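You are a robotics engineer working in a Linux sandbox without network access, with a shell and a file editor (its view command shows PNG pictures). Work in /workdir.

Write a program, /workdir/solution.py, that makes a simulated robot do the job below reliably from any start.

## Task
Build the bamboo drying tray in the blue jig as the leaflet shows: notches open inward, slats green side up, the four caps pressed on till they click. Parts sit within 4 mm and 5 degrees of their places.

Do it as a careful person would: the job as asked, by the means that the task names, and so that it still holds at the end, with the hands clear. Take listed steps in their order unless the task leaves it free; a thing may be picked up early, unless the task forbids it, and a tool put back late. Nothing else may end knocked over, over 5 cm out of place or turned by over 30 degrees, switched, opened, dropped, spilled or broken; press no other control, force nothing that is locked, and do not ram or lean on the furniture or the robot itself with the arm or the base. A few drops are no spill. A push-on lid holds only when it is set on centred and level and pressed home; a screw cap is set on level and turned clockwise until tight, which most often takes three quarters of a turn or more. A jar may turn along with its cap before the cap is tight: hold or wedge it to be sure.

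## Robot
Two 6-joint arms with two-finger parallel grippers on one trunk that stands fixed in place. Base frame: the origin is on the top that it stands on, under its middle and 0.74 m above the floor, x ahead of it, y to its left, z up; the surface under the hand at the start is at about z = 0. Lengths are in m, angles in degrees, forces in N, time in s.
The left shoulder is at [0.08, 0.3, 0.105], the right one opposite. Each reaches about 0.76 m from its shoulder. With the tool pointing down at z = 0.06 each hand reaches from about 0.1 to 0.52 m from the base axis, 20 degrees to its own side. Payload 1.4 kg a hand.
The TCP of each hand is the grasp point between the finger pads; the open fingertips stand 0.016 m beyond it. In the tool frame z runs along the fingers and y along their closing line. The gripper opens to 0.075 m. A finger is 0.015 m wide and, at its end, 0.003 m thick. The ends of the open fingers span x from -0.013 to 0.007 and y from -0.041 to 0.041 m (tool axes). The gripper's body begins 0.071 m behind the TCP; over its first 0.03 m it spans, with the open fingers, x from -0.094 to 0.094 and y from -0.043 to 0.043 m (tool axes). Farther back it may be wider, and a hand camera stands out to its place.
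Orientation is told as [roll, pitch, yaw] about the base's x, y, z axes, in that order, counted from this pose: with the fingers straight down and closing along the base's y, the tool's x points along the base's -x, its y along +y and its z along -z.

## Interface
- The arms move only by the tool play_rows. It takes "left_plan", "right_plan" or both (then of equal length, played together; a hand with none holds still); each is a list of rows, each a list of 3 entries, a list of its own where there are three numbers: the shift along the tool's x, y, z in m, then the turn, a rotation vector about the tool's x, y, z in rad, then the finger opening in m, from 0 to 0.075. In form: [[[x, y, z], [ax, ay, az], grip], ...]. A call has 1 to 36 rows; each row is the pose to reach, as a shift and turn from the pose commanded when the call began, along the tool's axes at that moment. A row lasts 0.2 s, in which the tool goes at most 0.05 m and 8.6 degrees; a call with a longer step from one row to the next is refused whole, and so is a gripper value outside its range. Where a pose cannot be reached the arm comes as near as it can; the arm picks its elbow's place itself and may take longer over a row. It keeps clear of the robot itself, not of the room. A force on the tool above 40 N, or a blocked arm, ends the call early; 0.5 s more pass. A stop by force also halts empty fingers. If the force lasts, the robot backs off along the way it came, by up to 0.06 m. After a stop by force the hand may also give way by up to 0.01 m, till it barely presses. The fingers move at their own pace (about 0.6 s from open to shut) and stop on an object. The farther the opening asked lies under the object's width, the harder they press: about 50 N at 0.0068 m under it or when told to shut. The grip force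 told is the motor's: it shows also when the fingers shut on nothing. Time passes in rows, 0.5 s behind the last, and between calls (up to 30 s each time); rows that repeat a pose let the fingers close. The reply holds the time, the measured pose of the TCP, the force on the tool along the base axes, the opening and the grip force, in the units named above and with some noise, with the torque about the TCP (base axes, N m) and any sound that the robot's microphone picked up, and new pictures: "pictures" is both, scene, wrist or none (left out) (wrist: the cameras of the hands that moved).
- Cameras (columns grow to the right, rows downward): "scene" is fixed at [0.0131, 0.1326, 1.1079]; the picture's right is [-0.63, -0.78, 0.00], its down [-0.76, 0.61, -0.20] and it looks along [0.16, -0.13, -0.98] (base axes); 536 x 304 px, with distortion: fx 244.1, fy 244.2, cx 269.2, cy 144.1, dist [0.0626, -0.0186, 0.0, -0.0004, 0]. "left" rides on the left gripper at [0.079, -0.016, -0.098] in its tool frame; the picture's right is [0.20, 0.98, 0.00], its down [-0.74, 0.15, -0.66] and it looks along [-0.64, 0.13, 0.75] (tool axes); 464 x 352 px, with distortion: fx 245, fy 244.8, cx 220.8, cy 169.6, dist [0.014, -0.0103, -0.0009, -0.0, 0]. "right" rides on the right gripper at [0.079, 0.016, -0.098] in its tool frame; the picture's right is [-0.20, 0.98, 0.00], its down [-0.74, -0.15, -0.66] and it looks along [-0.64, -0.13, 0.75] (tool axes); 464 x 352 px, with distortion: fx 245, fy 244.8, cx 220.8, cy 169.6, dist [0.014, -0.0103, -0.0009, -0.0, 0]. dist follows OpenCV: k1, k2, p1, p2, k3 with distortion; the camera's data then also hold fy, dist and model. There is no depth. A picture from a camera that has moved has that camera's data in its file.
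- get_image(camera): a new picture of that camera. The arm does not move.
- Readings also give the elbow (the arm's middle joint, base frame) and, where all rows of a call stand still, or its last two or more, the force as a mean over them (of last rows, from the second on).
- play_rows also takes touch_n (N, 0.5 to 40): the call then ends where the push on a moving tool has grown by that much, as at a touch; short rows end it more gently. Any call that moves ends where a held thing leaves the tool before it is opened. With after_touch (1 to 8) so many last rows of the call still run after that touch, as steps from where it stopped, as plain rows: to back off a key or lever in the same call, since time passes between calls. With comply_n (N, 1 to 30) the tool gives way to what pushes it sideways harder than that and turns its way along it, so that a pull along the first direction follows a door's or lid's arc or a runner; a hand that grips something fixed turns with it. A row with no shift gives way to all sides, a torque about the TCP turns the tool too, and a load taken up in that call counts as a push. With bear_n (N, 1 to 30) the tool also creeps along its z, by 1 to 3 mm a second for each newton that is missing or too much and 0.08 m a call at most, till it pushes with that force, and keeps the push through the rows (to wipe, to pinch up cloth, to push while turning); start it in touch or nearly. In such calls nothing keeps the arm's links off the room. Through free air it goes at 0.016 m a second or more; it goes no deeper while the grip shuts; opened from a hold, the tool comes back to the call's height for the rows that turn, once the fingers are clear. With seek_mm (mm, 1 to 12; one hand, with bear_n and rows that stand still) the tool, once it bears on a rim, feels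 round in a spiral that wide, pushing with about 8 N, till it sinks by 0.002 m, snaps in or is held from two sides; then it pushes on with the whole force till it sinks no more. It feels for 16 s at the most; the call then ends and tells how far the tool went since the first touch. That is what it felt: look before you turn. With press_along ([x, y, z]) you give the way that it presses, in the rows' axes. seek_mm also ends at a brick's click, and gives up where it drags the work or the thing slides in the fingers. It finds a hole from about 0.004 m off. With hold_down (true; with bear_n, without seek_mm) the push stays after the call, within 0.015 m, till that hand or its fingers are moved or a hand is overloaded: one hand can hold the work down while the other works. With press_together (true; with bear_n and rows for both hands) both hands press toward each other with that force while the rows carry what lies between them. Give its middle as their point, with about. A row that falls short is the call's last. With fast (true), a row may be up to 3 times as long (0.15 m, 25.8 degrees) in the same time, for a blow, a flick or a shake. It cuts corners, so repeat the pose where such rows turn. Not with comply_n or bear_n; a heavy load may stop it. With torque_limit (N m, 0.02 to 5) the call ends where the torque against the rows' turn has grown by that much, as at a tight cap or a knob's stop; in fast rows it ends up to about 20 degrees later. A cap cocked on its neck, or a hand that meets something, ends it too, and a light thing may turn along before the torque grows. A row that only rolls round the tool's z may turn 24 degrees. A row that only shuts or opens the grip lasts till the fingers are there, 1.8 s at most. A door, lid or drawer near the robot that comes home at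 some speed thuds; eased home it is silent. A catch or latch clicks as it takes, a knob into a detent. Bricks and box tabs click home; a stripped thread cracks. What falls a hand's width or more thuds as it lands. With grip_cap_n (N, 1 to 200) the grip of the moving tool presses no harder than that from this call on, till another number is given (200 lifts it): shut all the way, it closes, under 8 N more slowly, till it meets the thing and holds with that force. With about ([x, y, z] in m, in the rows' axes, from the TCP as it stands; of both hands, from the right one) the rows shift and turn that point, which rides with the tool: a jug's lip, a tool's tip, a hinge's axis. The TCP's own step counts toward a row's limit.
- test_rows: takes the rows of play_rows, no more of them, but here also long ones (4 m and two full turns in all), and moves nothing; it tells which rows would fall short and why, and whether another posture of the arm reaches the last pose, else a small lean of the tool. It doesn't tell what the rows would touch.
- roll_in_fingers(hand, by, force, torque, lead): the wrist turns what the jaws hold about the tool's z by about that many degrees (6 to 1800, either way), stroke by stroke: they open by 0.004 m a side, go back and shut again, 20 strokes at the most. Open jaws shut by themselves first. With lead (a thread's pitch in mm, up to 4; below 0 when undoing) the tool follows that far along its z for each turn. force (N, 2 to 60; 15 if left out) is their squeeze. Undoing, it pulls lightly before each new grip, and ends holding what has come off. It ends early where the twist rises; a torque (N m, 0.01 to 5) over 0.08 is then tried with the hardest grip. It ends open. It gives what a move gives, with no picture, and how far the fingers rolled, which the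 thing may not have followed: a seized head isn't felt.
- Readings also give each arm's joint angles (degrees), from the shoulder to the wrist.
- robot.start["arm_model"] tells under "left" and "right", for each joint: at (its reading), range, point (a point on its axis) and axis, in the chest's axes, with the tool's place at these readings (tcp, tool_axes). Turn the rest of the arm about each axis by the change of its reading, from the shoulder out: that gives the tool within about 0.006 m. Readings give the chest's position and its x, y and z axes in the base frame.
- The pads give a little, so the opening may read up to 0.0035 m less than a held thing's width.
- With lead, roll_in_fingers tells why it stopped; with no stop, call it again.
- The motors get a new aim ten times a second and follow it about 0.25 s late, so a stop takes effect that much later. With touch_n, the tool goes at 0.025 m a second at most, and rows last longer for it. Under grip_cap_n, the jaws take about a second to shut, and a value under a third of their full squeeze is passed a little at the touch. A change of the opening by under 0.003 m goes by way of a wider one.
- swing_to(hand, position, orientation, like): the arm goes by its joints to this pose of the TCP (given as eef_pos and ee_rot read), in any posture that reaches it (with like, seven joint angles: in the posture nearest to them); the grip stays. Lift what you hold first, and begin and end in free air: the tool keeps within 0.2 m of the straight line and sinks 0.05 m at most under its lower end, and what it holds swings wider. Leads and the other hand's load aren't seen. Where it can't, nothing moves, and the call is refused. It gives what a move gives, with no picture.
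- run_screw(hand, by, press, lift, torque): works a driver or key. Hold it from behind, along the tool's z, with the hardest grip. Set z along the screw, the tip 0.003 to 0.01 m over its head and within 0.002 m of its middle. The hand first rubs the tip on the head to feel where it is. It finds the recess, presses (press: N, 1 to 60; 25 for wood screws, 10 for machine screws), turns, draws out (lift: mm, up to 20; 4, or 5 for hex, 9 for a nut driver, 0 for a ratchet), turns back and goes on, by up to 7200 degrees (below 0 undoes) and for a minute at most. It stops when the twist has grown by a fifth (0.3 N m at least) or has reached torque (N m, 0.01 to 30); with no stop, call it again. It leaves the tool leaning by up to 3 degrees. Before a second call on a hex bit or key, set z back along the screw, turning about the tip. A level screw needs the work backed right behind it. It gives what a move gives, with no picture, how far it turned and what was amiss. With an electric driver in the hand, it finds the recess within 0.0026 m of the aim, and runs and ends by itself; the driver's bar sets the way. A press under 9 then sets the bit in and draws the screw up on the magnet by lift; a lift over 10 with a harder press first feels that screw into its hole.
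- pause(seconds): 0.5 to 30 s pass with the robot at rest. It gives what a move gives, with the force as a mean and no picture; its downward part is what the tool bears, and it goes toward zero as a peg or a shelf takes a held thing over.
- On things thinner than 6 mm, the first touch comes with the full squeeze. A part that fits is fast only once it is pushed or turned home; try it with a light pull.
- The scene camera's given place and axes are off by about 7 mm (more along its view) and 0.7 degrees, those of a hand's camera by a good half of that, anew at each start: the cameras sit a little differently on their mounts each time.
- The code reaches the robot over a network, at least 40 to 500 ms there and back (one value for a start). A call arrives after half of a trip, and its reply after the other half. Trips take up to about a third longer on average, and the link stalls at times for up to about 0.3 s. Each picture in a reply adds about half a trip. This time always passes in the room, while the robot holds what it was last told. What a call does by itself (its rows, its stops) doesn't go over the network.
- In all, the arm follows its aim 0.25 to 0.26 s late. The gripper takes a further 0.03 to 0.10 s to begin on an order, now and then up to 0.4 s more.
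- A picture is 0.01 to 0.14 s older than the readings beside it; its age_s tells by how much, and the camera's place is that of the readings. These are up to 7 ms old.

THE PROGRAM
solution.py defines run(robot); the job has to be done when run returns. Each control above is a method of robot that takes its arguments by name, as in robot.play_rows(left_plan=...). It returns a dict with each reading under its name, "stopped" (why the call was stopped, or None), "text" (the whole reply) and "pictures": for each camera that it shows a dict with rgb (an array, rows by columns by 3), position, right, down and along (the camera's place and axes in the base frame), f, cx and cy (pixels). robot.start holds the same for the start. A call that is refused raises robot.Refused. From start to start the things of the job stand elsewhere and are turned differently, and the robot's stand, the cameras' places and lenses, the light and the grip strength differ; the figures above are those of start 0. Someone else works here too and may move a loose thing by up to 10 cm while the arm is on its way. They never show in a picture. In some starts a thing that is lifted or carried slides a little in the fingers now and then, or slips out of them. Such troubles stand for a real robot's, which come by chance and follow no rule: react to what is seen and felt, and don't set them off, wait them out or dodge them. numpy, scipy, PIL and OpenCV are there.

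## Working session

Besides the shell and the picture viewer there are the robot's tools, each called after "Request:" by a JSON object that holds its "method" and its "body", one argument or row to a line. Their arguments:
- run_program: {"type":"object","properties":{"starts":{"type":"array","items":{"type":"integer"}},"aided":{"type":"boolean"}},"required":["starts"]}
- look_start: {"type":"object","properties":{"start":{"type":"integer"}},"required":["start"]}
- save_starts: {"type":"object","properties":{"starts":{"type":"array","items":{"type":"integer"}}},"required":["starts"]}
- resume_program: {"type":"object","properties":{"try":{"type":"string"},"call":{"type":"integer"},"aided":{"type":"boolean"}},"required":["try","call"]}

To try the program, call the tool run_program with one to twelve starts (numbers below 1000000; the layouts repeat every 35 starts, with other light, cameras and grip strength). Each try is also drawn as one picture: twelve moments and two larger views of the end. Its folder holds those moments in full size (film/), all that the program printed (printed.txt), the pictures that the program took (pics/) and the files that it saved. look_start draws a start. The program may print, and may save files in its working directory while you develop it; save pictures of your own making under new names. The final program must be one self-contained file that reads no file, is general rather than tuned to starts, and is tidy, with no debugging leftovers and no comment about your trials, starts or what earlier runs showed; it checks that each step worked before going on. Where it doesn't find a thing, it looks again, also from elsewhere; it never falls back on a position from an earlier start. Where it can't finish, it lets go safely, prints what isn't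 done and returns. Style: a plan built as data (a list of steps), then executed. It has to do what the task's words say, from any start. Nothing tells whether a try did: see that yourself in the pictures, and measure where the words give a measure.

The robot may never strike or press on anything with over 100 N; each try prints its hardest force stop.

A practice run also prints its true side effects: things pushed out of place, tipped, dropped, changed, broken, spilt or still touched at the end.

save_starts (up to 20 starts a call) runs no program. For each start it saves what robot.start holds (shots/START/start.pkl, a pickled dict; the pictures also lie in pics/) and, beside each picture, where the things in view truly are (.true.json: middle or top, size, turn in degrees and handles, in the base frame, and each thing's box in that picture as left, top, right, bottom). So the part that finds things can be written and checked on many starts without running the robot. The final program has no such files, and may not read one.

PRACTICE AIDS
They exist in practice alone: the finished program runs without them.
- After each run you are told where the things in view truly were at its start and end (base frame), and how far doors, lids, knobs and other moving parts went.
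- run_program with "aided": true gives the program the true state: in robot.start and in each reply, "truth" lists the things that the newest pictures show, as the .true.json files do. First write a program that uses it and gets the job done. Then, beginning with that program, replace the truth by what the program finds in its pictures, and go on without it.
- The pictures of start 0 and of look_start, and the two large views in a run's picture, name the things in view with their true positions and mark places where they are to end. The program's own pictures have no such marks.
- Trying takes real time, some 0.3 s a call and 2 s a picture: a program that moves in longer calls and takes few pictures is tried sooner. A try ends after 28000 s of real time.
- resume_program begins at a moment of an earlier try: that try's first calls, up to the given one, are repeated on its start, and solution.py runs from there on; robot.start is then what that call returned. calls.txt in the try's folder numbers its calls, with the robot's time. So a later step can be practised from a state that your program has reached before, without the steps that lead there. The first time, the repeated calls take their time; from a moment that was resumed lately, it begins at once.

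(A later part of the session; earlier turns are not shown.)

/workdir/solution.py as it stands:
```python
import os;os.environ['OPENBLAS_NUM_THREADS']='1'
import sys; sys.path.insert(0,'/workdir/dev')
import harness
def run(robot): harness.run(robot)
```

```bash
cd /workdir; wc -l src/*.py; ls dev tmp | head -120
```

```text
   142 src/a_geometry.py
   151 src/b_shapes.py
   214 src/c_picture.py
   238 src/d_belief.py
   136 src/e_chart.py
   334 src/f_room.py
   167 src/g_hand.py
   324 src/h_eyes.py
   472 src/i_job.py
  2178 total
dev:
__pycache__
aik.py
at.py
c1.py
c2.py
cal1.py
cal2.py
cal3.py
cal4.py
cal5.py
cal6.py
cal7.py
core.py
exp1.py
fake.py
finger.pkl
fr.py
fr2.py
h1.py
h2.py
h3.py
h4.py
harness.py
j1.py
j2.py
kin.py
make.py
mont.py
ov0.py
p1.py
p2.py
p3.py
pics.py
plot.py
q1.py
q10.py
q2.py
q3.py
q4.py
q5.py
q6.py
q7.py
q8.py
q9.py
raw.py
rect.py
rect2.py
replay.py
rm.py
s1.py
s2.py
s3.py
s4.py
shapes.py
show.py
t1.py
t2.py
t3.py
t4.py
t5.py
v1.py
v2.py
v3.py
v4.py
vis.py
wrap.py
xcap.py
xcap_body.py

tmp:
a.png
a015.png
a016.png
b.png
ch_012_start11.png
ch_012_start2.png
ch_012_start20.png
ch_012_start7.png
col_012_start11.pkl
col_012_start2.pkl
col_012_start20.pkl
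col_012_start7.pkl
e2.py
ed18.py
edit1.py
f0.txt
f1.txt
f2.txt
f22.txt
final.py
lay0.pkl
lay0.png
lay1.pkl
lay1.png
lay10.pkl
lay11.pkl
lay12.pkl
lay13.pkl
lay14.pkl
lay15.pkl
lay16.pkl
lay17.pkl
lay18.pkl
lay19.pkl
lay2.pkl
lay2.png
lay20.pkl
lay21.pkl
lay22.pkl
lay23.pkl
lay24.pkl
lay25.pkl
lay26.pkl
lay27.pkl
lay28.pkl
lay29.pkl
lay3.pkl
lay30.pkl
lay31.pkl
```

```bash
cd /workdir; cat src/i_job.py
```

```text
# ---------------------------------------------------------------- the job

@dataclass(frozen=True)
class Step:
    action: str
    kind: str
    x: float = 0.0
    y: float = 0.0

    def __str__(self):
        place = f" at x = {self.x:+.3f}, y = {self.y:+.3f} of the jig" if self.action == "fit" else "s"
        return f"{self.action} the {self.kind}{place}"


def make_plan():
    """The leaflet's steps in their order; each layer is checked before the next goes on."""
    sides = (1, -1)
    return [Step("find", "part"),
            *(Step("fit", "batten", 0, s * PIN_Y) for s in sides), Step("check", "batten"),
            *(Step("fit", "rail", s * PIN_X, 0) for s in sides), Step("check", "rail"),
            *(Step("fit", "slat", 0, k * PITCH) for k in range(-4, 5)), Step("check", "slat"),
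            *(Step("fit", "strip", s * PIN_X, 0) for s in sides), Step("check", "strip"),
            *(Step("fit", "cap", s * PIN_X, -t * PIN_Y) for t in sides for s in sides)]


TRIES = 26
# For each kind: the height of its underside in place, and how far above that it meets what guides it.
LEVEL = {"batten": 0.012, "rail": 0.026, "slat": 0.0362, "strip": 0.046, "cap": 0.0552}
ENTRY = {"batten": 0.0062, "rail": 0.041, "slat": 0.0081, "strip": 0.021, "cap": 0.0118}
# The stages of a part's way in, each a list of poses in mm: the shift toward its far end, and the heights of its far
# and near ends.  It is lined up at the first.  A slat's far end goes in first and is pushed against the rail's wall.
WAY_IN = {"batten": [[(0, 9, 9)], [(0, -2.5, -2.5)]],
          "rail": [[(0, 44, 47)], [(0, 36, 39), (0, 32, 32)], [(0, 16, 16)], [(0, -2.5, -2.5)]],
          "slat": [[(-3, 11, 20)], [(-3, 3, 12), (3, 3, 12), (3, -1, -1), (0, -2, -2), (0, -0.3, -0.3)]],
          "strip": [[(0, 24, 27)], [(0, 16, 19), (0, 12, 12)], [(0, -2.5, -2.5)]],
          "cap": [[(0, 15, 15)], [(0, 3, 3)], [(0, -2.5, -2.5), (0, 3, 3)]]}
# How far (mm) the near end, which the camera may not see, is swung aside at each attempt to find its pin.
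SWINGS = dict.fromkeys(("rail", "strip"), (0, 0, 2, -2, 3.5, -3.5))
IN_HAND = spread(np.array([1.0, 0.3, 0.7]) * MM, np.array([0.4, 0.7, 0.4]) * DEG)
CREEP = spread(np.array([0.3, 0.05, 0.2]) * MM, np.array([0.05, 0.2, 0.05]) * DEG)
SLIDE = spread(np.array([5, 0.3, 3]) * MM, np.array([0.4, 4, 0.4]) * DEG)


def sloped(T, form, shift, ahead, behind):
    """The pose shifted along its x, with its two ends raised by these heights."""
    return T @ pose((shift, 0, (ahead + behind) / 2), turn((0, (behind - ahead) / form.length, 0)))


def clamped(T, form):
    """A part's pose in the tool's frame once the jaws have squared and centred it."""
    across = T[1, :3] * [form.round, 1, 0]
    across = T[:3, :3] @ across / np.linalg.norm(across)
    T = about(PAD, np.cross(across, [0, 1, 0]) / np.sinc(np.arccos(min(across[1], 1)) / np.pi)) @ T
    return pose((0, -T[1, 3], 0)) @ T


class Job:
    def __init__(self, robot):
        self.robot, self.eyes = robot, Eyes(robot)
        self.belief, self.hands = self.eyes.belief, self.eyes.hands
        self.plan, self.step, self.in_work, self.begun, self.jig_shots = [], None, None, [], []

    # ---- places

    def placed(self, kind):
        return [part for part in self.belief.parts if part.kind == kind and part.slot]

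    def goals(self, step=None):
        """The poses that will do for a step's part, from where the parts under it truly lie."""
        step = step or self.step
        if step.kind == "batten":
            a, b = np.array([[-PIN_X, step.y], [PIN_X, step.y]])
        elif step.kind == "slat":
            a, b = (apply(rail.pose, [[np.sign(rail.slot.x) * step.y, 0, 0]])[0, :2] for rail in self.placed("rail"))
        else:
            pins = np.vstack([apply(batten.pose, [[-PIN_X, 0, 0], [PIN_X, 0, 0]])[:, :2] for batten in self.placed("batten")])
            ys = (step.y, step.y) if step.kind == "cap" else (-np.sign(step.x) * PIN_Y, np.sign(step.x) * PIN_Y)
            a, b = (pins[np.linalg.norm(pins - [step.x, y], axis=1).argmin()] for y in ys)
        return flat(*(a + b) / 2, np.arctan2(*(b - a)[::-1]), LEVEL[step.kind]) @ UPRIGHT[step.kind].likes

    def nearest_goal(self, T, step=None):
        goals = self.goals(step)
        return goals[np.argmax(goals[:, :2, 0] @ T[:2, 0])]

    def seated(self, form, T, step=None):
        """Whether a part in this pose is in the step's place."""
        miss = np.abs(apply(T, form.ends) - apply(self.nearest_goal(T, step), form.ends))
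        return not form.tipped and (miss < np.array([3.5 if form.kind == "batten" else 2.5, 2.5, 3]) * MM).all()

    def planner(self, part):
        return Planner(self.belief, self.eyes.foreign, self.eyes.bare, part)

    def loose_strip(self):
        """The strip under the step's cap, if no cap holds it yet: pressed at one end, it would seesaw."""
        if self.step.kind == "cap" and all(cap.slot.x != self.step.x for cap in self.placed("cap")):
            return next(strip for strip in self.placed("strip") if strip.slot.x == self.step.x)
        return None

    def choose(self, loose):
        """The cheapest move that brings one of these parts to the step's place, or nearer to it."""
        goals, side = self.goals(), "right" if self.loose_strip() else None
        loose = [part for part in loose if self.step not in part.misfits] or loose
        first = [part for part in loose if part is self.in_work or part.pose[2, 3] > 5 * MM]
        planners = sorted(map(self.planner, first or loose), key=lambda planner: (planner.starts[0] + planner.barred(side) / 200).min())[:2]
        if planners[0].starts[0].min() > DRAG_COST and planners[0].drag().cost < DRAG_COST:
            return planners[0].drag()
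        return min((planner.move_to(goals, side) for planner in planners), key=lambda move: move.cost)

    def lost(self, part, reason, step=None):
        """Gives up what was known of a part's place and notes where to look for it.  Returns the trouble to raise."""
        form, upright, goal = part.form, UPRIGHT[part.kind], self.goals(step)[0]
        self.eyes.hints.append((form, Room(self.belief, without=part).resting(form, part.pose)))
        if np.linalg.norm((part.pose - goal)[:2, 3]) < 0.03:
            heights = np.linspace(0, ENTRY[part.kind], 2 + int(ENTRY[part.kind] / 0.02))
            self.eyes.hints += [(upright, sloped(goal, upright, 0, a, b)) for a, b in product(heights, heights)
                                if a == b or not upright.round]
        part.forget()
        return Trouble(f"the {part.kind} {reason}")

    # ---- handling

    def other(self, hand):
        return next(each for each in self.hands.values() if each is not hand)

    def approach(self, move):
        """Brings the hand close over the part, and makes sure on the way that the part is still there."""
        hand, part, planned = self.eyes.use(move.side), move.part, move.part.pose
        part.failed.append(planned @ move.tool)
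        for close in (False, True):
            hand.grip = move.opening if close else max(move.opening, 0.05)
            if close:
                hand.settle(raised(part.pose @ move.tool, part.form.height + 2 * MM), picture=True)
            else:
                hand.travel(raised(planned @ move.tool, 0.04), picture=True)
            if not self.eyes.spot(hand, part, MM if close else 1.5 * MM):
                self.eyes.ghosts.append((part.form, planned))
                raise self.lost(part, "is not where it was")
            if close:
                self.eyes.tell_ends(hand, part)
            if np.abs(part.miss(planned)).max() > 5 * MM:
                part.failed.pop()
                raise Trouble(f"the {part.kind} lies otherwise than it did")
        cover(self.eyes.bare, apply(part.pose, part.form.corners(0.014)), 1)
        return hand

    def drag(self, hand, move):
        part = move.part
        for T, pace in ((part.pose, 0.004), (move.target, 0.002)):
            hand.glide(raised(T @ move.tool, -0.012), pace=pace)
            log("  drag", np.round(step_to(T @ move.tool, hand.tool) * np.repeat([1 / MM, 1 / DEG], 3), 1))
        hand.glide(raised(hand.tool, 0.03))
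        part.failed.clear()
        self.eyes.hints.append((part.form, move.target))
        self.lost(part, "has been dragged")

    def grasp(self, hand, form):
        """Shuts the jaws; tells whether they have something of this form's width."""
        hand.set_grip(0)
        log("  width", hand.arm.opening)
        return form.width - 3.7 * MM < hand.arm.opening < form.width + 2 * MM

    def take(self, hand, move):
        part = self.in_work = move.part
        tool, hand.clicked = part.pose @ move.tool, False
        hand.settle(tool, pace=0.002, shake=0.55)
        log("  at grasp", np.round(step_to(tool, hand.tool) * np.repeat([1 / MM, 1 / DEG], 3), 1))
        if hand.tool[2, 3] - tool[2, 3] > 2 * MM:
            hand.settle(raised(tool, tool[2, 3] - hand.tool[2, 3]), shake=0.55)
            log("  at grasp again", np.round(step_to(tool, hand.tool) * np.repeat([1 / MM, 1 / DEG], 3), 1))
        if hand.tool[2, 3] - tool[2, 3] > 4.5 * MM or not self.grasp(hand, part.form):
            self.release(hand)
            raise self.lost(part, "did not come between the fingers")
        part.put(clamped(inverse(hand.tool) @ part.pose, part.form), IN_HAND, hand.arm)
        part.firm, part.as_taken = True, self.eyes.picture(hand) if part.kind == "cap" else None
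        hand.glide(raised(hand.tool, 0.025), picture=True, pace=0.004)
        self.watch(hand, insist=True)
        part.failed.pop()

    def feel(self, hand):
        if hand.arm.opening < hand.load.form.width - 5 * MM:
            raise self.lost(hand.load, "has slipped out of the fingers")

    def watch(self, hand, insist=False):
        """Measures how the part sits in the hand.  Once it has slid it must be taken anew before it is fitted."""
        self.feel(hand)
        part, before = hand.load, hand.load.own_pose()
        slid = [(pose((0, 0, 3 * MM)) @ pivot(angle) @ before, SLIDE, 0.1) for angle in (0, -8, 8, -16, 16, -25, 25)]
        if not part.as_taken:
            part.firm &= self.eyes.look(hand, part, [(before, CREEP, 0)] + slid)
        elif self.eyes.has_shifted(hand, part):
            self.eyes.look(hand, part, slid[:3])
            part.firm, part.as_taken = False, self.eyes.picture(hand)
        else:
            self.eyes.look(hand, part, [(before, CREEP, 0)], enough=0)
        change = part.own_pose() @ inverse(before)
        log("   in hand", np.round(step_to(pose(PAD), change @ pose(PAD)) * np.repeat([1 / MM, 1 / DEG], 3), 1))
        part.firm &= np.linalg.norm(apply(change, [PAD]) - PAD) < 3 * MM and change[2, 2] > np.cos(6 * DEG)
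        if insist and not part.firm:
            raise Trouble(f"the {part.kind} does not sit in the fingers as it was taken")

    def lower(self, hand, *poses):
        """Shakes the load down through these poses."""
        hand.settle(*(T @ inverse(hand.load.own_pose()) for T in poses), picture=True, pace=0.0015, shake=0.55)
        self.watch(hand)

    def release(self, hand):
        part = hand.load
        if part:
            part.put(part.pose, part.form.lying(MM))
        hand.set_grip(max(hand.grip, hand.arm.opening + 8 * MM))
        hand.settle(raised(hand.tool, 0.025), picture=bool(part), pace=0.004, shake=0)
        for other in self.belief.parts[1:]:
            other.loosen(other.form.lying((0.5 if other.slot else 0.2) * MM))

    def lay_down(self, hand, T, lean=0):
        """Lets the load go in this pose, unless something holds it up."""
        part = hand.load
        leaning = inverse(part.own_pose()) @ pivot(lean) @ part.own_pose()
        hand.travel(raised(T, 0.015) @ leaning @ inverse(part.own_pose()), picture=True)
        self.watch(hand)
        self.lower(hand, raised(T, -2.5 * MM) @ leaning)
        log("  laid", np.round(part.miss(T) / MM, 1).tolist())
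        if part.miss(T)[:, 2].max() > (7 + 4 * part.held_up) * MM:
            part.held_up += 1
            cover(self.eyes.bare, apply(T, part.form.corners(0.01)), 0)
            raise Trouble(f"something is in the way of the {part.kind}")
        part.held_up = 0
        self.release(hand)
        part.put(Room(self.belief, without=part).resting(part.form, part.pose), part.form.lying(MM))
        if T[2, 2] < 0.9 or not self.eyes.spot(hand, part, MM):
            raise self.lost(part, "has to be looked for where it was laid down")

    def put_aside(self, hand):
        self.eyes.use(hand.side).set_grip(0)
        self.feel(hand)
        self.lay_down(hand, *self.planner(hand.load).aside(self.goals()))

    def hand_over(self, giver):
        """Passes a tipped part to the other hand, which then holds it upright."""
        part, upright = giver.load, UPRIGHT[giver.load.kind]
        taker = spare = self.other(giver)
        cost, meeting, tool = self.planner(part).meeting(giver.arm, part.own_pose())
        log("  meeting", cost, meeting.round(2).tolist(), tool.round(2).tolist())
        if cost >= NEVER:
            raise Trouble(f"the hands cannot meet at the {part.kind}")
        giver.travel(meeting, picture=True)
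        self.watch(giver, insist=True)
        taker.grip = upright.width + 0.03
        taker.travel(part.pose @ part.form.upright @ tool @ pose((0, 0, -0.07)), picture=True)
        try:
            for back in (0.04, 0.02, 0):
                self.eyes.look(taker, part, [(part.own_pose(), IN_HAND, 0)])
                taker.settle(part.pose @ part.form.upright @ tool @ pose((0, 0, -back)), picture=back > 0)
            if not self.grasp(taker, upright):
                raise Trouble(f"the other hand did not get the {part.kind}")
            part.put(clamped(inverse(taker.tool) @ part.pose @ part.form.upright, upright), 6 * IN_HAND, taker.arm, upright)
            spare = giver
        finally:
            spare.withdraw()

    def line_up(self, hand, aim):
        """Brings the load to the pose that aim gives, as that is measured on the way."""
        part = hand.load
        for turn_ in range(5):
            hand.settle(aim() @ inverse(part.own_pose()), picture=turn_ == 0)
            if turn_ == 0:
                self.watch(hand, insist=True)
            log("  miss", np.round(part.miss(aim()) / MM, 1).tolist())
            if np.abs(part.miss(aim())[:, :2]).max() < ((1.2 if part.kind == "slat" else 0.6) + 0.15 * turn_) * MM:
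                break

    def insert(self, hand, near):
        """Lines the load up with its place and lets it down, again and again if need be.  True once it is in."""
        part, (hover, *stages) = hand.load, WAY_IN[hand.load.kind]
        far_is_ahead = part.own_pose()[0, 0] < 0

        def at(row):
            shift, far, close = np.array(row) * [1 + attempt / 3, 1, 1] * MM
            goal = self.nearest_goal(near) @ about(part.form.ends[int(far_is_ahead)], swing * MM / part.form.length * UP)
            return sloped(goal, part.form, *((shift, far, close) if far_is_ahead else (-shift, close, far)))

        def passes(stage):
            self.lower(hand, *map(at, stage))
            log("  down", stage[-1][1], np.round(part.miss(self.nearest_goal(near)) / MM, 1).tolist())
            return hand.clicked or part.miss(at(stage[-1]))[:, 2].max() < 5.8 * MM

        attempt = swing = 0
        hand.travel(raised(at(hover[0]), 0.012) @ inverse(part.own_pose()), picture=True)
        self.watch(hand, insist=True)
        self.steady_strip(hand)
        for attempt, swing in enumerate(SWINGS.get(part.kind, [0] * 4)):
            self.line_up(hand, lambda: at(hover[0]))
            if all(map(passes, stages)):
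                return True
        return False

    def steady_strip(self, hand):
        """While this hand is over its pin, sets the other's fingertips on the strip if that is still loose."""
        strip = self.loose_strip()
        move = strip and self.planner(strip).steady(self.other(hand).side, hand.tool)
        log("  steady", move and (round(move.cost, 1), (strip.pose @ move.tool)[:3, 3].round(3), round(np.degrees(np.arccos(-move.tool[2, 2])))))
        if move and move.cost < NEVER:
            helper = self.hands[move.side]
            helper.grip = 0.0
            helper.travel(raised(strip.pose @ move.tool, 0.025), picture=True)
            self.eyes.look(helper, strip, [(strip.pose, strip.form.lying(0), 0)])
            helper.settle(raised(strip.pose @ move.tool, -3 * MM), pace=0.003, shake=0.55)

    def press(self, hand):
        """Presses a cap that is on its pin harder, unless its strip may seesaw.  If it does not click, lifts it off."""
        part, goal = hand.load, self.nearest_goal(hand.load.pose)
        safe = part.misfits or not (self.loose_strip() and self.other(hand).parked)
        log("  gentle", hand.clicked, "safe", bool(safe))
        for force in (8, 14):
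            if safe and not hand.clicked:
                hand.play([hand.aim] * 14, bear_n=force, press_along=(-hand.tool[2, :3]).tolist())
                log("  bear", force, np.round(part.miss(goal)[0] / MM, 1), "lean", np.round(part.pose[:2, 2] / DEG, 1), np.round(hand.tool[:3, 3] / MM, 1), hand.clicked)
                if not hand.clicked:
                    self.lower(hand, raised(goal, 3 * MM))
        if not hand.clicked:
            self.lower(hand, raised(goal, 16 * MM))
        return hand.clicked

    def next_pin(self, hand):
        """Turns to a free pin that the held cap has not been tried on, the same batten's first.  Gives the pose there."""
        part, taken = hand.load, [cap.slot for cap in self.placed("cap")]
        part.misfits += [self.step] * bool(part.firm)
        self.eyes.use(hand.side)
        free = [step for step in self.plan if step.kind == "cap" and step not in part.misfits + taken]
        for step in sorted(free, key=lambda step: step.y != self.step.y) * bool(part.firm):
            goals = self.goals(step)
            costs = self.planner(part).held_costs(goals)
            log("  next pin", step, costs.min())
            if costs.min() < 2 * RELAY_COST:
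                self.step = step
                return goals[costs.argmin()]
        raise Trouble("the cap did not click")

    def leave_cap(self, hand):
        """Lets go of a cap that has clicked."""
        part = hand.load
        part.slot = self.step
        self.release(hand)
        part.put(self.goals()[0], part.form.lying(MM))
        self.eyes.use(hand.side)

    def leave_part(self, hand):
        """Lets go of a part in its place.  At that height it must then fit the pictures from above and from its side."""
        part = hand.load

        def fits():
            T = self.nearest_goal(part.pose)
            T = levelled(part.pose, T[2, 3]) if np.abs(part.miss(T)[:, :2]).max() < 2.5 * MM else T
            part.put(T, part.form.lying(1.5 * MM))
            seen = self.eyes.look(hand, part, [(T, part.form.lying(0), 0)], enough=0.55)
            log("  result", seen, np.round(part.miss(self.nearest_goal(T)) / MM, 1).tolist())
            return seen and self.seated(part.form, part.pose)

        self.release(hand)
        if not (fits() and any(self.eyes.shoot(*view) and fits() for view in self.eyes.side_views(hand, part))):
            raise self.lost(part, "is not seen in its place")

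    def make(self, move):
        hand, part = self.approach(move), move.part
        if move.way == "drag":
            return self.drag(hand, move)
        self.take(hand, move)
        if move.way == "hand over":
            return self.hand_over(hand)
        if move.way != "fit":
            return self.lay_down(hand, move.target)
        target = move.target
        while self.insert(hand, target):
            if part.kind != "cap":
                return self.leave_part(hand)
            if self.press(hand):
                return self.leave_cap(hand)
            target = self.next_pin(hand)
        self.put_aside(hand)
        raise self.lost(part, "does not go in")

    # ---- the steps: each tells whether it is done, and else gets nearer to that

    def find(self, step):
        eyes = self.eyes
        eyes.calibrate()
        self.begun.append(step)
        if not self.jig_shots:
            self.jig_shots = eyes.find_jig(eyes.scene_chart if self.begun.count(step) % 2 else eyes.hand_chart)
        chart = eyes.survey(shots=self.jig_shots, untouched=True)
        eyes.foreign[:] = np.where(chart.sharp > 0.2, np.minimum(chart.foreign(), grown(eyes.foreign, 0.03)), eyes.foreign)
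        if any(self.belief.missing(kind) for kind in COUNT):
            eyes.survey(untouched=True)
        return True

    def fit(self, step):
        self.step = step
        self.begun.append(step)
        loose = [part for part in self.belief.parts if part.kind == step.kind and not part.slot]
        for part in loose:
            if step.kind != "cap" and self.seated(part.form, part.pose):
                part.put(levelled(part.pose, LEVEL[step.kind]), part.form.lying(0.7 * MM))
                part.slot = step
        if any(part.slot == step for part in self.belief.parts):
            return True
        if not loose:
            self.eyes.survey()
            return False
        move = self.choose(loose)
        log(f"{step}: {move.way} {move.side} cost {move.cost:.1f} form {FORMS[step.kind].index(move.part.form)} tilt {np.degrees(np.arccos(-move.tool[2, 2])):.0f} at {move.tool[0, 3]:.3f} opening {move.opening:.3f} from {move.part.pose[:3, 3].round(3)}")
        if move.cost >= NEVER:
            raise self.lost(move.part, "cannot be taken where it is seen")
        self.make(move)
        return False

    def check(self, step):
        if step not in self.begun:
            parts = self.placed(step.kind)
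            shots = self.eyes.tour(np.vstack([apply(part.pose, part.form.ends) for part in parts]), 3, 0.7)
            for part in parts:
                rating, T = self.eyes.trial(part, part.form, part.pose, shots)
                log("  check", round(rating, 2), np.round((apply(T, part.form.ends) - apply(self.nearest_goal(T, part.slot), part.form.ends)) / MM, 1).tolist())
                if rating < SEEN or not self.seated(part.form, T, part.slot):
                    self.lost(part, "is no longer in its place", part.slot)
            self.begun.append(step)
            return False
        return all(self.fit(slot) for slot in dict.fromkeys(self.begun) if (slot.action, slot.kind) == ("fit", step.kind))

    def free_hands(self):
        for hand in self.hands.values():
            if hand.load and hand.load.kind == "cap" and hand.clicked:
                self.leave_cap(hand)
            elif hand.load:
                self.put_aside(hand)
            elif hand.grip == 0 and hand.arm.opening > 4 * MM:
                self.release(hand)

    def carry_out(self, step):
        """Works at a step till it is seen to be done, clearing up after each mishap."""
        for _ in range(TRIES):
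            try:
                self.free_hands()
                self.eyes.search()
                if getattr(self, step.action)(step):
                    return True
            except (Trouble, self.robot.Refused) as trouble:
                print(f"While trying to {step}: {trouble}")
        return False

    def leave(self):
        """Lays down whatever is held and takes the hands clear."""
        for _ in range(6):
            with suppress(Trouble, self.robot.Refused):
                self.free_hands()
                for hand in self.hands.values():
                    hand.park()
                return

    def run(self, plan):
        self.plan = plan
        undone = list(dropwhile(self.carry_out, plan))
        self.leave()
        for step in undone:
            print("Not done:", step)


def log(*words, quiet=False):
    quiet or print(*words)


def run(robot):
    Job(robot).run(make_plan())
```

```bash
cd /workdir; cat dev/fake.py; cat dev/harness.py; cat dev/make.py
```

```text
"""kinematic stand-in with flat rendering: only for catching coding errors. usage: fake.py layout [drop:pick:form | slide:pick | move:pick ...]"""
from replay import *
import time,pickle,copy
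import core
from core import *
RGB=np.linalg.inv(np.array([[0.3,0.5,0.2],[1,-1,0],[0.5,0.5,-1]]).T)
def layout(i): return pickle.load(open(f'/workdir/tmp/lay{i}.pkl','rb'))
class Fake:
    class Refused(Exception): pass
    def __init__(s,i,events=()):
        s.start=pickle.load(open(f'../shots/{i}/start.pkl','rb'));s.W,tb,_,_=layout(i);s.n=0;s.np=0;s.t=0;s.events=[e.split(':') for e in events];s.picks=0;s.since=0
        s.things=[[UPRIGHT['jig'],np.eye(4),None]]+[[UPRIGHT[k],T,None] for k,T in tb]
        while sum(t[0].kind=='cap' for t in s.things)<4: s.things.append([UPRIGHT['cap'],flat(-.135,-.05*len(s.things)+.9,0),None])
        s.T={h:tool_reading(s.start,h) for h in SHOULDER};s.w={h:.075 for h in SHOULDER};s.g=dict(s.w)
        s.mount={h:inverse(s.T[h])@Picture(s.start['pictures'][h]).pose for h in SHOULDER};s.rng=np.random.default_rng(0);s.rays={}
        s.start=dict(s.start);s.start['pictures']=dict(s.start['pictures'],**{h:s.render(h) for h in SHOULDER})
    def world(s,t): return s.W@s.T[t[2]]@t[1] if t[2] else t[1]
    def render(s,h):
        s.np+=1;d=dict(s.start['pictures'][h]);C=s.T[h]@s.mount[h];d.update(position=C[:3,3],right=C[:3,0],down=C[:3,1],along=C[:3,2])
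        p=Picture(d);p.pose=s.W@C;w,H=p.size
        if h not in s.rays: s.rays[h]=p.rays(np.mgrid[0:H,0:w][::-1].reshape(2,-1).T*1.)
        bodies=[(t[0].shape,s.world(t)) for t in s.things]
        for o in {h}|{t[2] for t in s.things if t[2]}: tool=s.W@s.T[o];bodies+=[*zip(FINGERS[o],[tool@pose((0,k*s.w[o]/2,0)) for k in(1,-1)]),(PALM,tool)]
        near,paint,facing,_=p.cast(bodies,s.rays[h]);c=shaded(paint,facing)
        d['rgb']=(cv2.GaussianBlur((np.exp(c@RGB)-6).reshape(H,w,3),(0,0),.7)+s.rng.normal(0,1.5,(H,w,3))).clip(0,255).astype(np.uint8);return d
    def get_image(s,camera): return {'pictures':{camera:s.start['pictures']['scene'] if camera=='scene' else s.render(camera)}}
    def swing_to(s,hand,**k): return s.play_rows(**{hand+'_plan':[[[0,0,0],[0,0,0],s.g[hand]]]})
    def rest(s,t):
        U=s.world(t)@t[0].upright;t[2]=None
        if t[0].kind=='cap':
            z=U[:3,2];f=FORMS['cap'][0 if z[2]>.7 else 2 if z[2]<-.7 else 1];T=flat(*apply(U,[[0,0,.009]])[0,:2],np.arctan2(z[1],z[0]),U[2,3] if z[2]>.99 else 0)
        else: f,T=max(((f,U@w@inverse(f.upright)) for f in FORMS[t[0].kind] for w in UPRIGHT[t[0].kind].likes),key=lambda a:a[1][2,2])
        z=T[2,3];lv=np.array([0,.012]+[LEVEL[f.kind]]);t[:2]=f,levelled(T,lv[np.abs(lv-z).argmin()])
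    def play_rows(s,pictures=None,left_plan=None,right_plan=None,**k):
        s.n+=1;h='left' if left_plan else 'right';rows=left_plan or right_plan;assert len(rows)<=36;T0=last=s.T[h];heard=stopped=None;s.t+=.2*len(rows)+.8
        held=[t for t in s.things if t[2]==h]
        for sh,ro,g in rows:
            T=T0@pose(sh,turn(ro));d=step_to(last,T);assert np.linalg.norm(d[:3])<.05 and np.linalg.norm(d[3:])<8.6*DEG and 0<=g<=.075,d;last=T
            q,bent=joints_for(h,T)
            if bent<0 or (q<LIMITS[:,0]-DEG).any() or (q>LIMITS[:,1]+DEG).any(): print('!! out of reach',np.degrees(q))
            if body_gap(h,q,T)<-.005: print('!! body',body_gap(h,q,T))
            o='left' if h=='right' else 'right';pts=lambda T,w:apply(T,np.vstack([jaw_points(w),BODY_POINTS]))
            if np.linalg.norm(T[:3,3]-s.T[o][:3,3])<.35:
                dist=cKDTree(pts(s.T[o],s.w[o])).query(pts(T,s.w[h]))[0].min()
                if dist<.012: print('!! hands',round(dist,3))
        s.T[h]=T;tool=s.W@T;s.g[h]=g
        if held and g>s.w[h]: s.rest(held[0]);held=[]
        if 'bear_n' in k and np.abs(np.abs(tool[:2,3])-[PIN_X,PIN_Y]).max()<.02 and (not held or ['mute',str(s.picks)] not in s.events): heard='snap'
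        if not held and g<s.w[h]:
            for t in s.things[1:]:
                for f,way in ([(UPRIGHT[t[0].kind],t[0].upright)] if t[2] else [(t[0],np.eye(4))]):
                    M=s.world(t)@way;p=apply(inverse(M)@tool,[PAD+[0,0,.004]])[0];L,Wd,H=f.size
                    if abs(p[0])<L/2 and abs(p[1])<s.w[h]/2 and 0<p[2]<H+.001 and g<Wd<s.w[h]: t[:]=f,clamped(inverse(tool)@M,f),h;held=[t];s.picks+=1;s.since=s.n
        for e in list(s.events):
            if int(e[1])==s.picks and s.n==s.since+1 and held and e[0] in('drop','slide'):
                s.events.remove(e);t=held[0];print('!! EVENT',e,t[0].kind)
                if e[0]=='drop': t[:]=FORMS[t[0].kind][int(e[2])],levelled(s.world(t),0)@flat(.005,.004,.1),None;held=[];stopped='left the tool'
                else: t[1]=pose((0,0,.004))@pivot(10)@t[1]
        s.w[h]=held[0][0].width-.001 if held else g
        r={'stopped':stopped,'text':'','heard':heard,'pictures':{h:s.render(h)} if pictures and not stopped else {}}
        for h in SHOULDER: r.update({h+'_eef_pos':s.T[h][:3,3],h+'_ee_rot':Rotation.from_matrix(s.T[h][:3,:3]@TOOL_DOWN).as_euler('xyz',degrees=True),h+'_gripper_width':s.w[h],h+'_wrist_force':[0,0,0],h+'_joint angles':[0]*7})
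        return r
if __name__=='__main__':
    f=Fake(int(sys.argv[1]),sys.argv[2:]);t=time.time();core.log=lambda *w,quiet=False:quiet or print(f.n,f.picks,round(time.time()-t),'|',*w,flush=True);core.run(f);print('calls',f.n,'pics',f.np,'simtime',f.t,'cpu',time.time()-t)
"""dev harness: logs to log.txt, records calls, checkpoints before each step, resumes from them"""
import kin,core,shutil,pickle,glob,time,os,traceback,json
import numpy as np
def save(job,R,fn,core=core):
    ids={id(f):(k,i) for k,fs in core.FORMS.items() for i,f in enumerate(fs)};ids[id(R)]='R'
    shots,job.jig_shots=job.jig_shots,[]
    class P(pickle.Pickler):
        def persistent_id(s,o): return ids.get(id(o))
    P(open(fn,'wb')).dump(job);job.jig_shots=shots
def restore(R,fn,core=core):
    class U(pickle.Unpickler):
        def persistent_load(s,i): return R if i=='R' else core.FORMS[i[0]][i[1]]
    return U(open(fn,'rb')).load()
class Rec(kin.Rec):
    t=0;t0=time.time();limit=4600
    def __getattr__(s,name):
        g=kin.Rec.__getattr__(s,name)
        def h(**k):
            if time.time()-s.t0>s.limit: raise Exception('real time limit')
            if s.f.tell()>30e6: s.f=open(f'log{s.n:04d}.pkl','wb')
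            r=g(**k);s.t=r.get('time_s',s.t);return r
        return h
def run(robot):
    cfg=json.load(open('/workdir/dev/cfg.json')) if os.path.exists('/workdir/dev/cfg.json') else {}
    shutil.copy('/workdir/dev/core.py','core_used.py');R=Rec(robot);R.limit=cfg.get('limit',4600);f=open('log.txt','w');t0=time.time()
    def log(*w,quiet=False): quiet or print(f'{R.n:4d} {R.t:6.0f} {time.time()-t0:5.0f}|',*w,file=f,flush=True)
    def both(*w): log('PRINT',*w);print(*w)
    core.log=log;core.print=both;co=core.Job.carry_out
    def carry_out(job,step):
        k=core.make_plan().index(step)
        if k in cfg.get('skip',[]): return True
        if k>=cfg.get('until',99): return False
        save(job,R,f'ckpt_{k:02d}_call{R.n}_t{R.t:.1f}.pkl');log('STEP',k,step);return co(job,step)
    core.Job.carry_out=carry_out
    try:
        job=None
        if R.start['time_s']>0:
            fn=glob.glob('/workdir/runs/'+cfg['ckpt'])[0];b=os.path.basename(fn).split('_')
            R.n=int(b[2][4:]);R.t=R.start['time_s'];job=restore(R,fn);log('resumed',fn)
        if cfg.get('hook'): __import__(cfg['hook']).install(core,R,cfg)
        if job: job.run(core.make_plan()[int(b[1]):])
        else: core.run(R)
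    except Exception: log(traceback.format_exc());print(traceback.format_exc()[-200:])
    log('END');print('END calls',R.n,'sim',R.t,'real',round(time.time()-t0),'cpu',round(time.process_time()))
import glob,sys,re
s=''.join(open(f).read() for f in sorted(glob.glob('/workdir/src/*.py'))).rstrip()+'\n'
open('/workdir/dev/core.py','w').write(s)
t=s.replace('def log(*words, quiet=False):\n    quiet or print(*words)\n\n\n','')
t=''.join(l for l in t.splitlines(True) if not l.lstrip().startswith('log('))
assert not re.search(r'(?<![.\w])log\(',t)
compile(t,'final','exec');open('/workdir/tmp/final.py','w').write(t)
open('/workdir/solution.py','w').write(t if sys.argv[1:]==['final'] else open('/workdir/dev/wrap.py').read())
```

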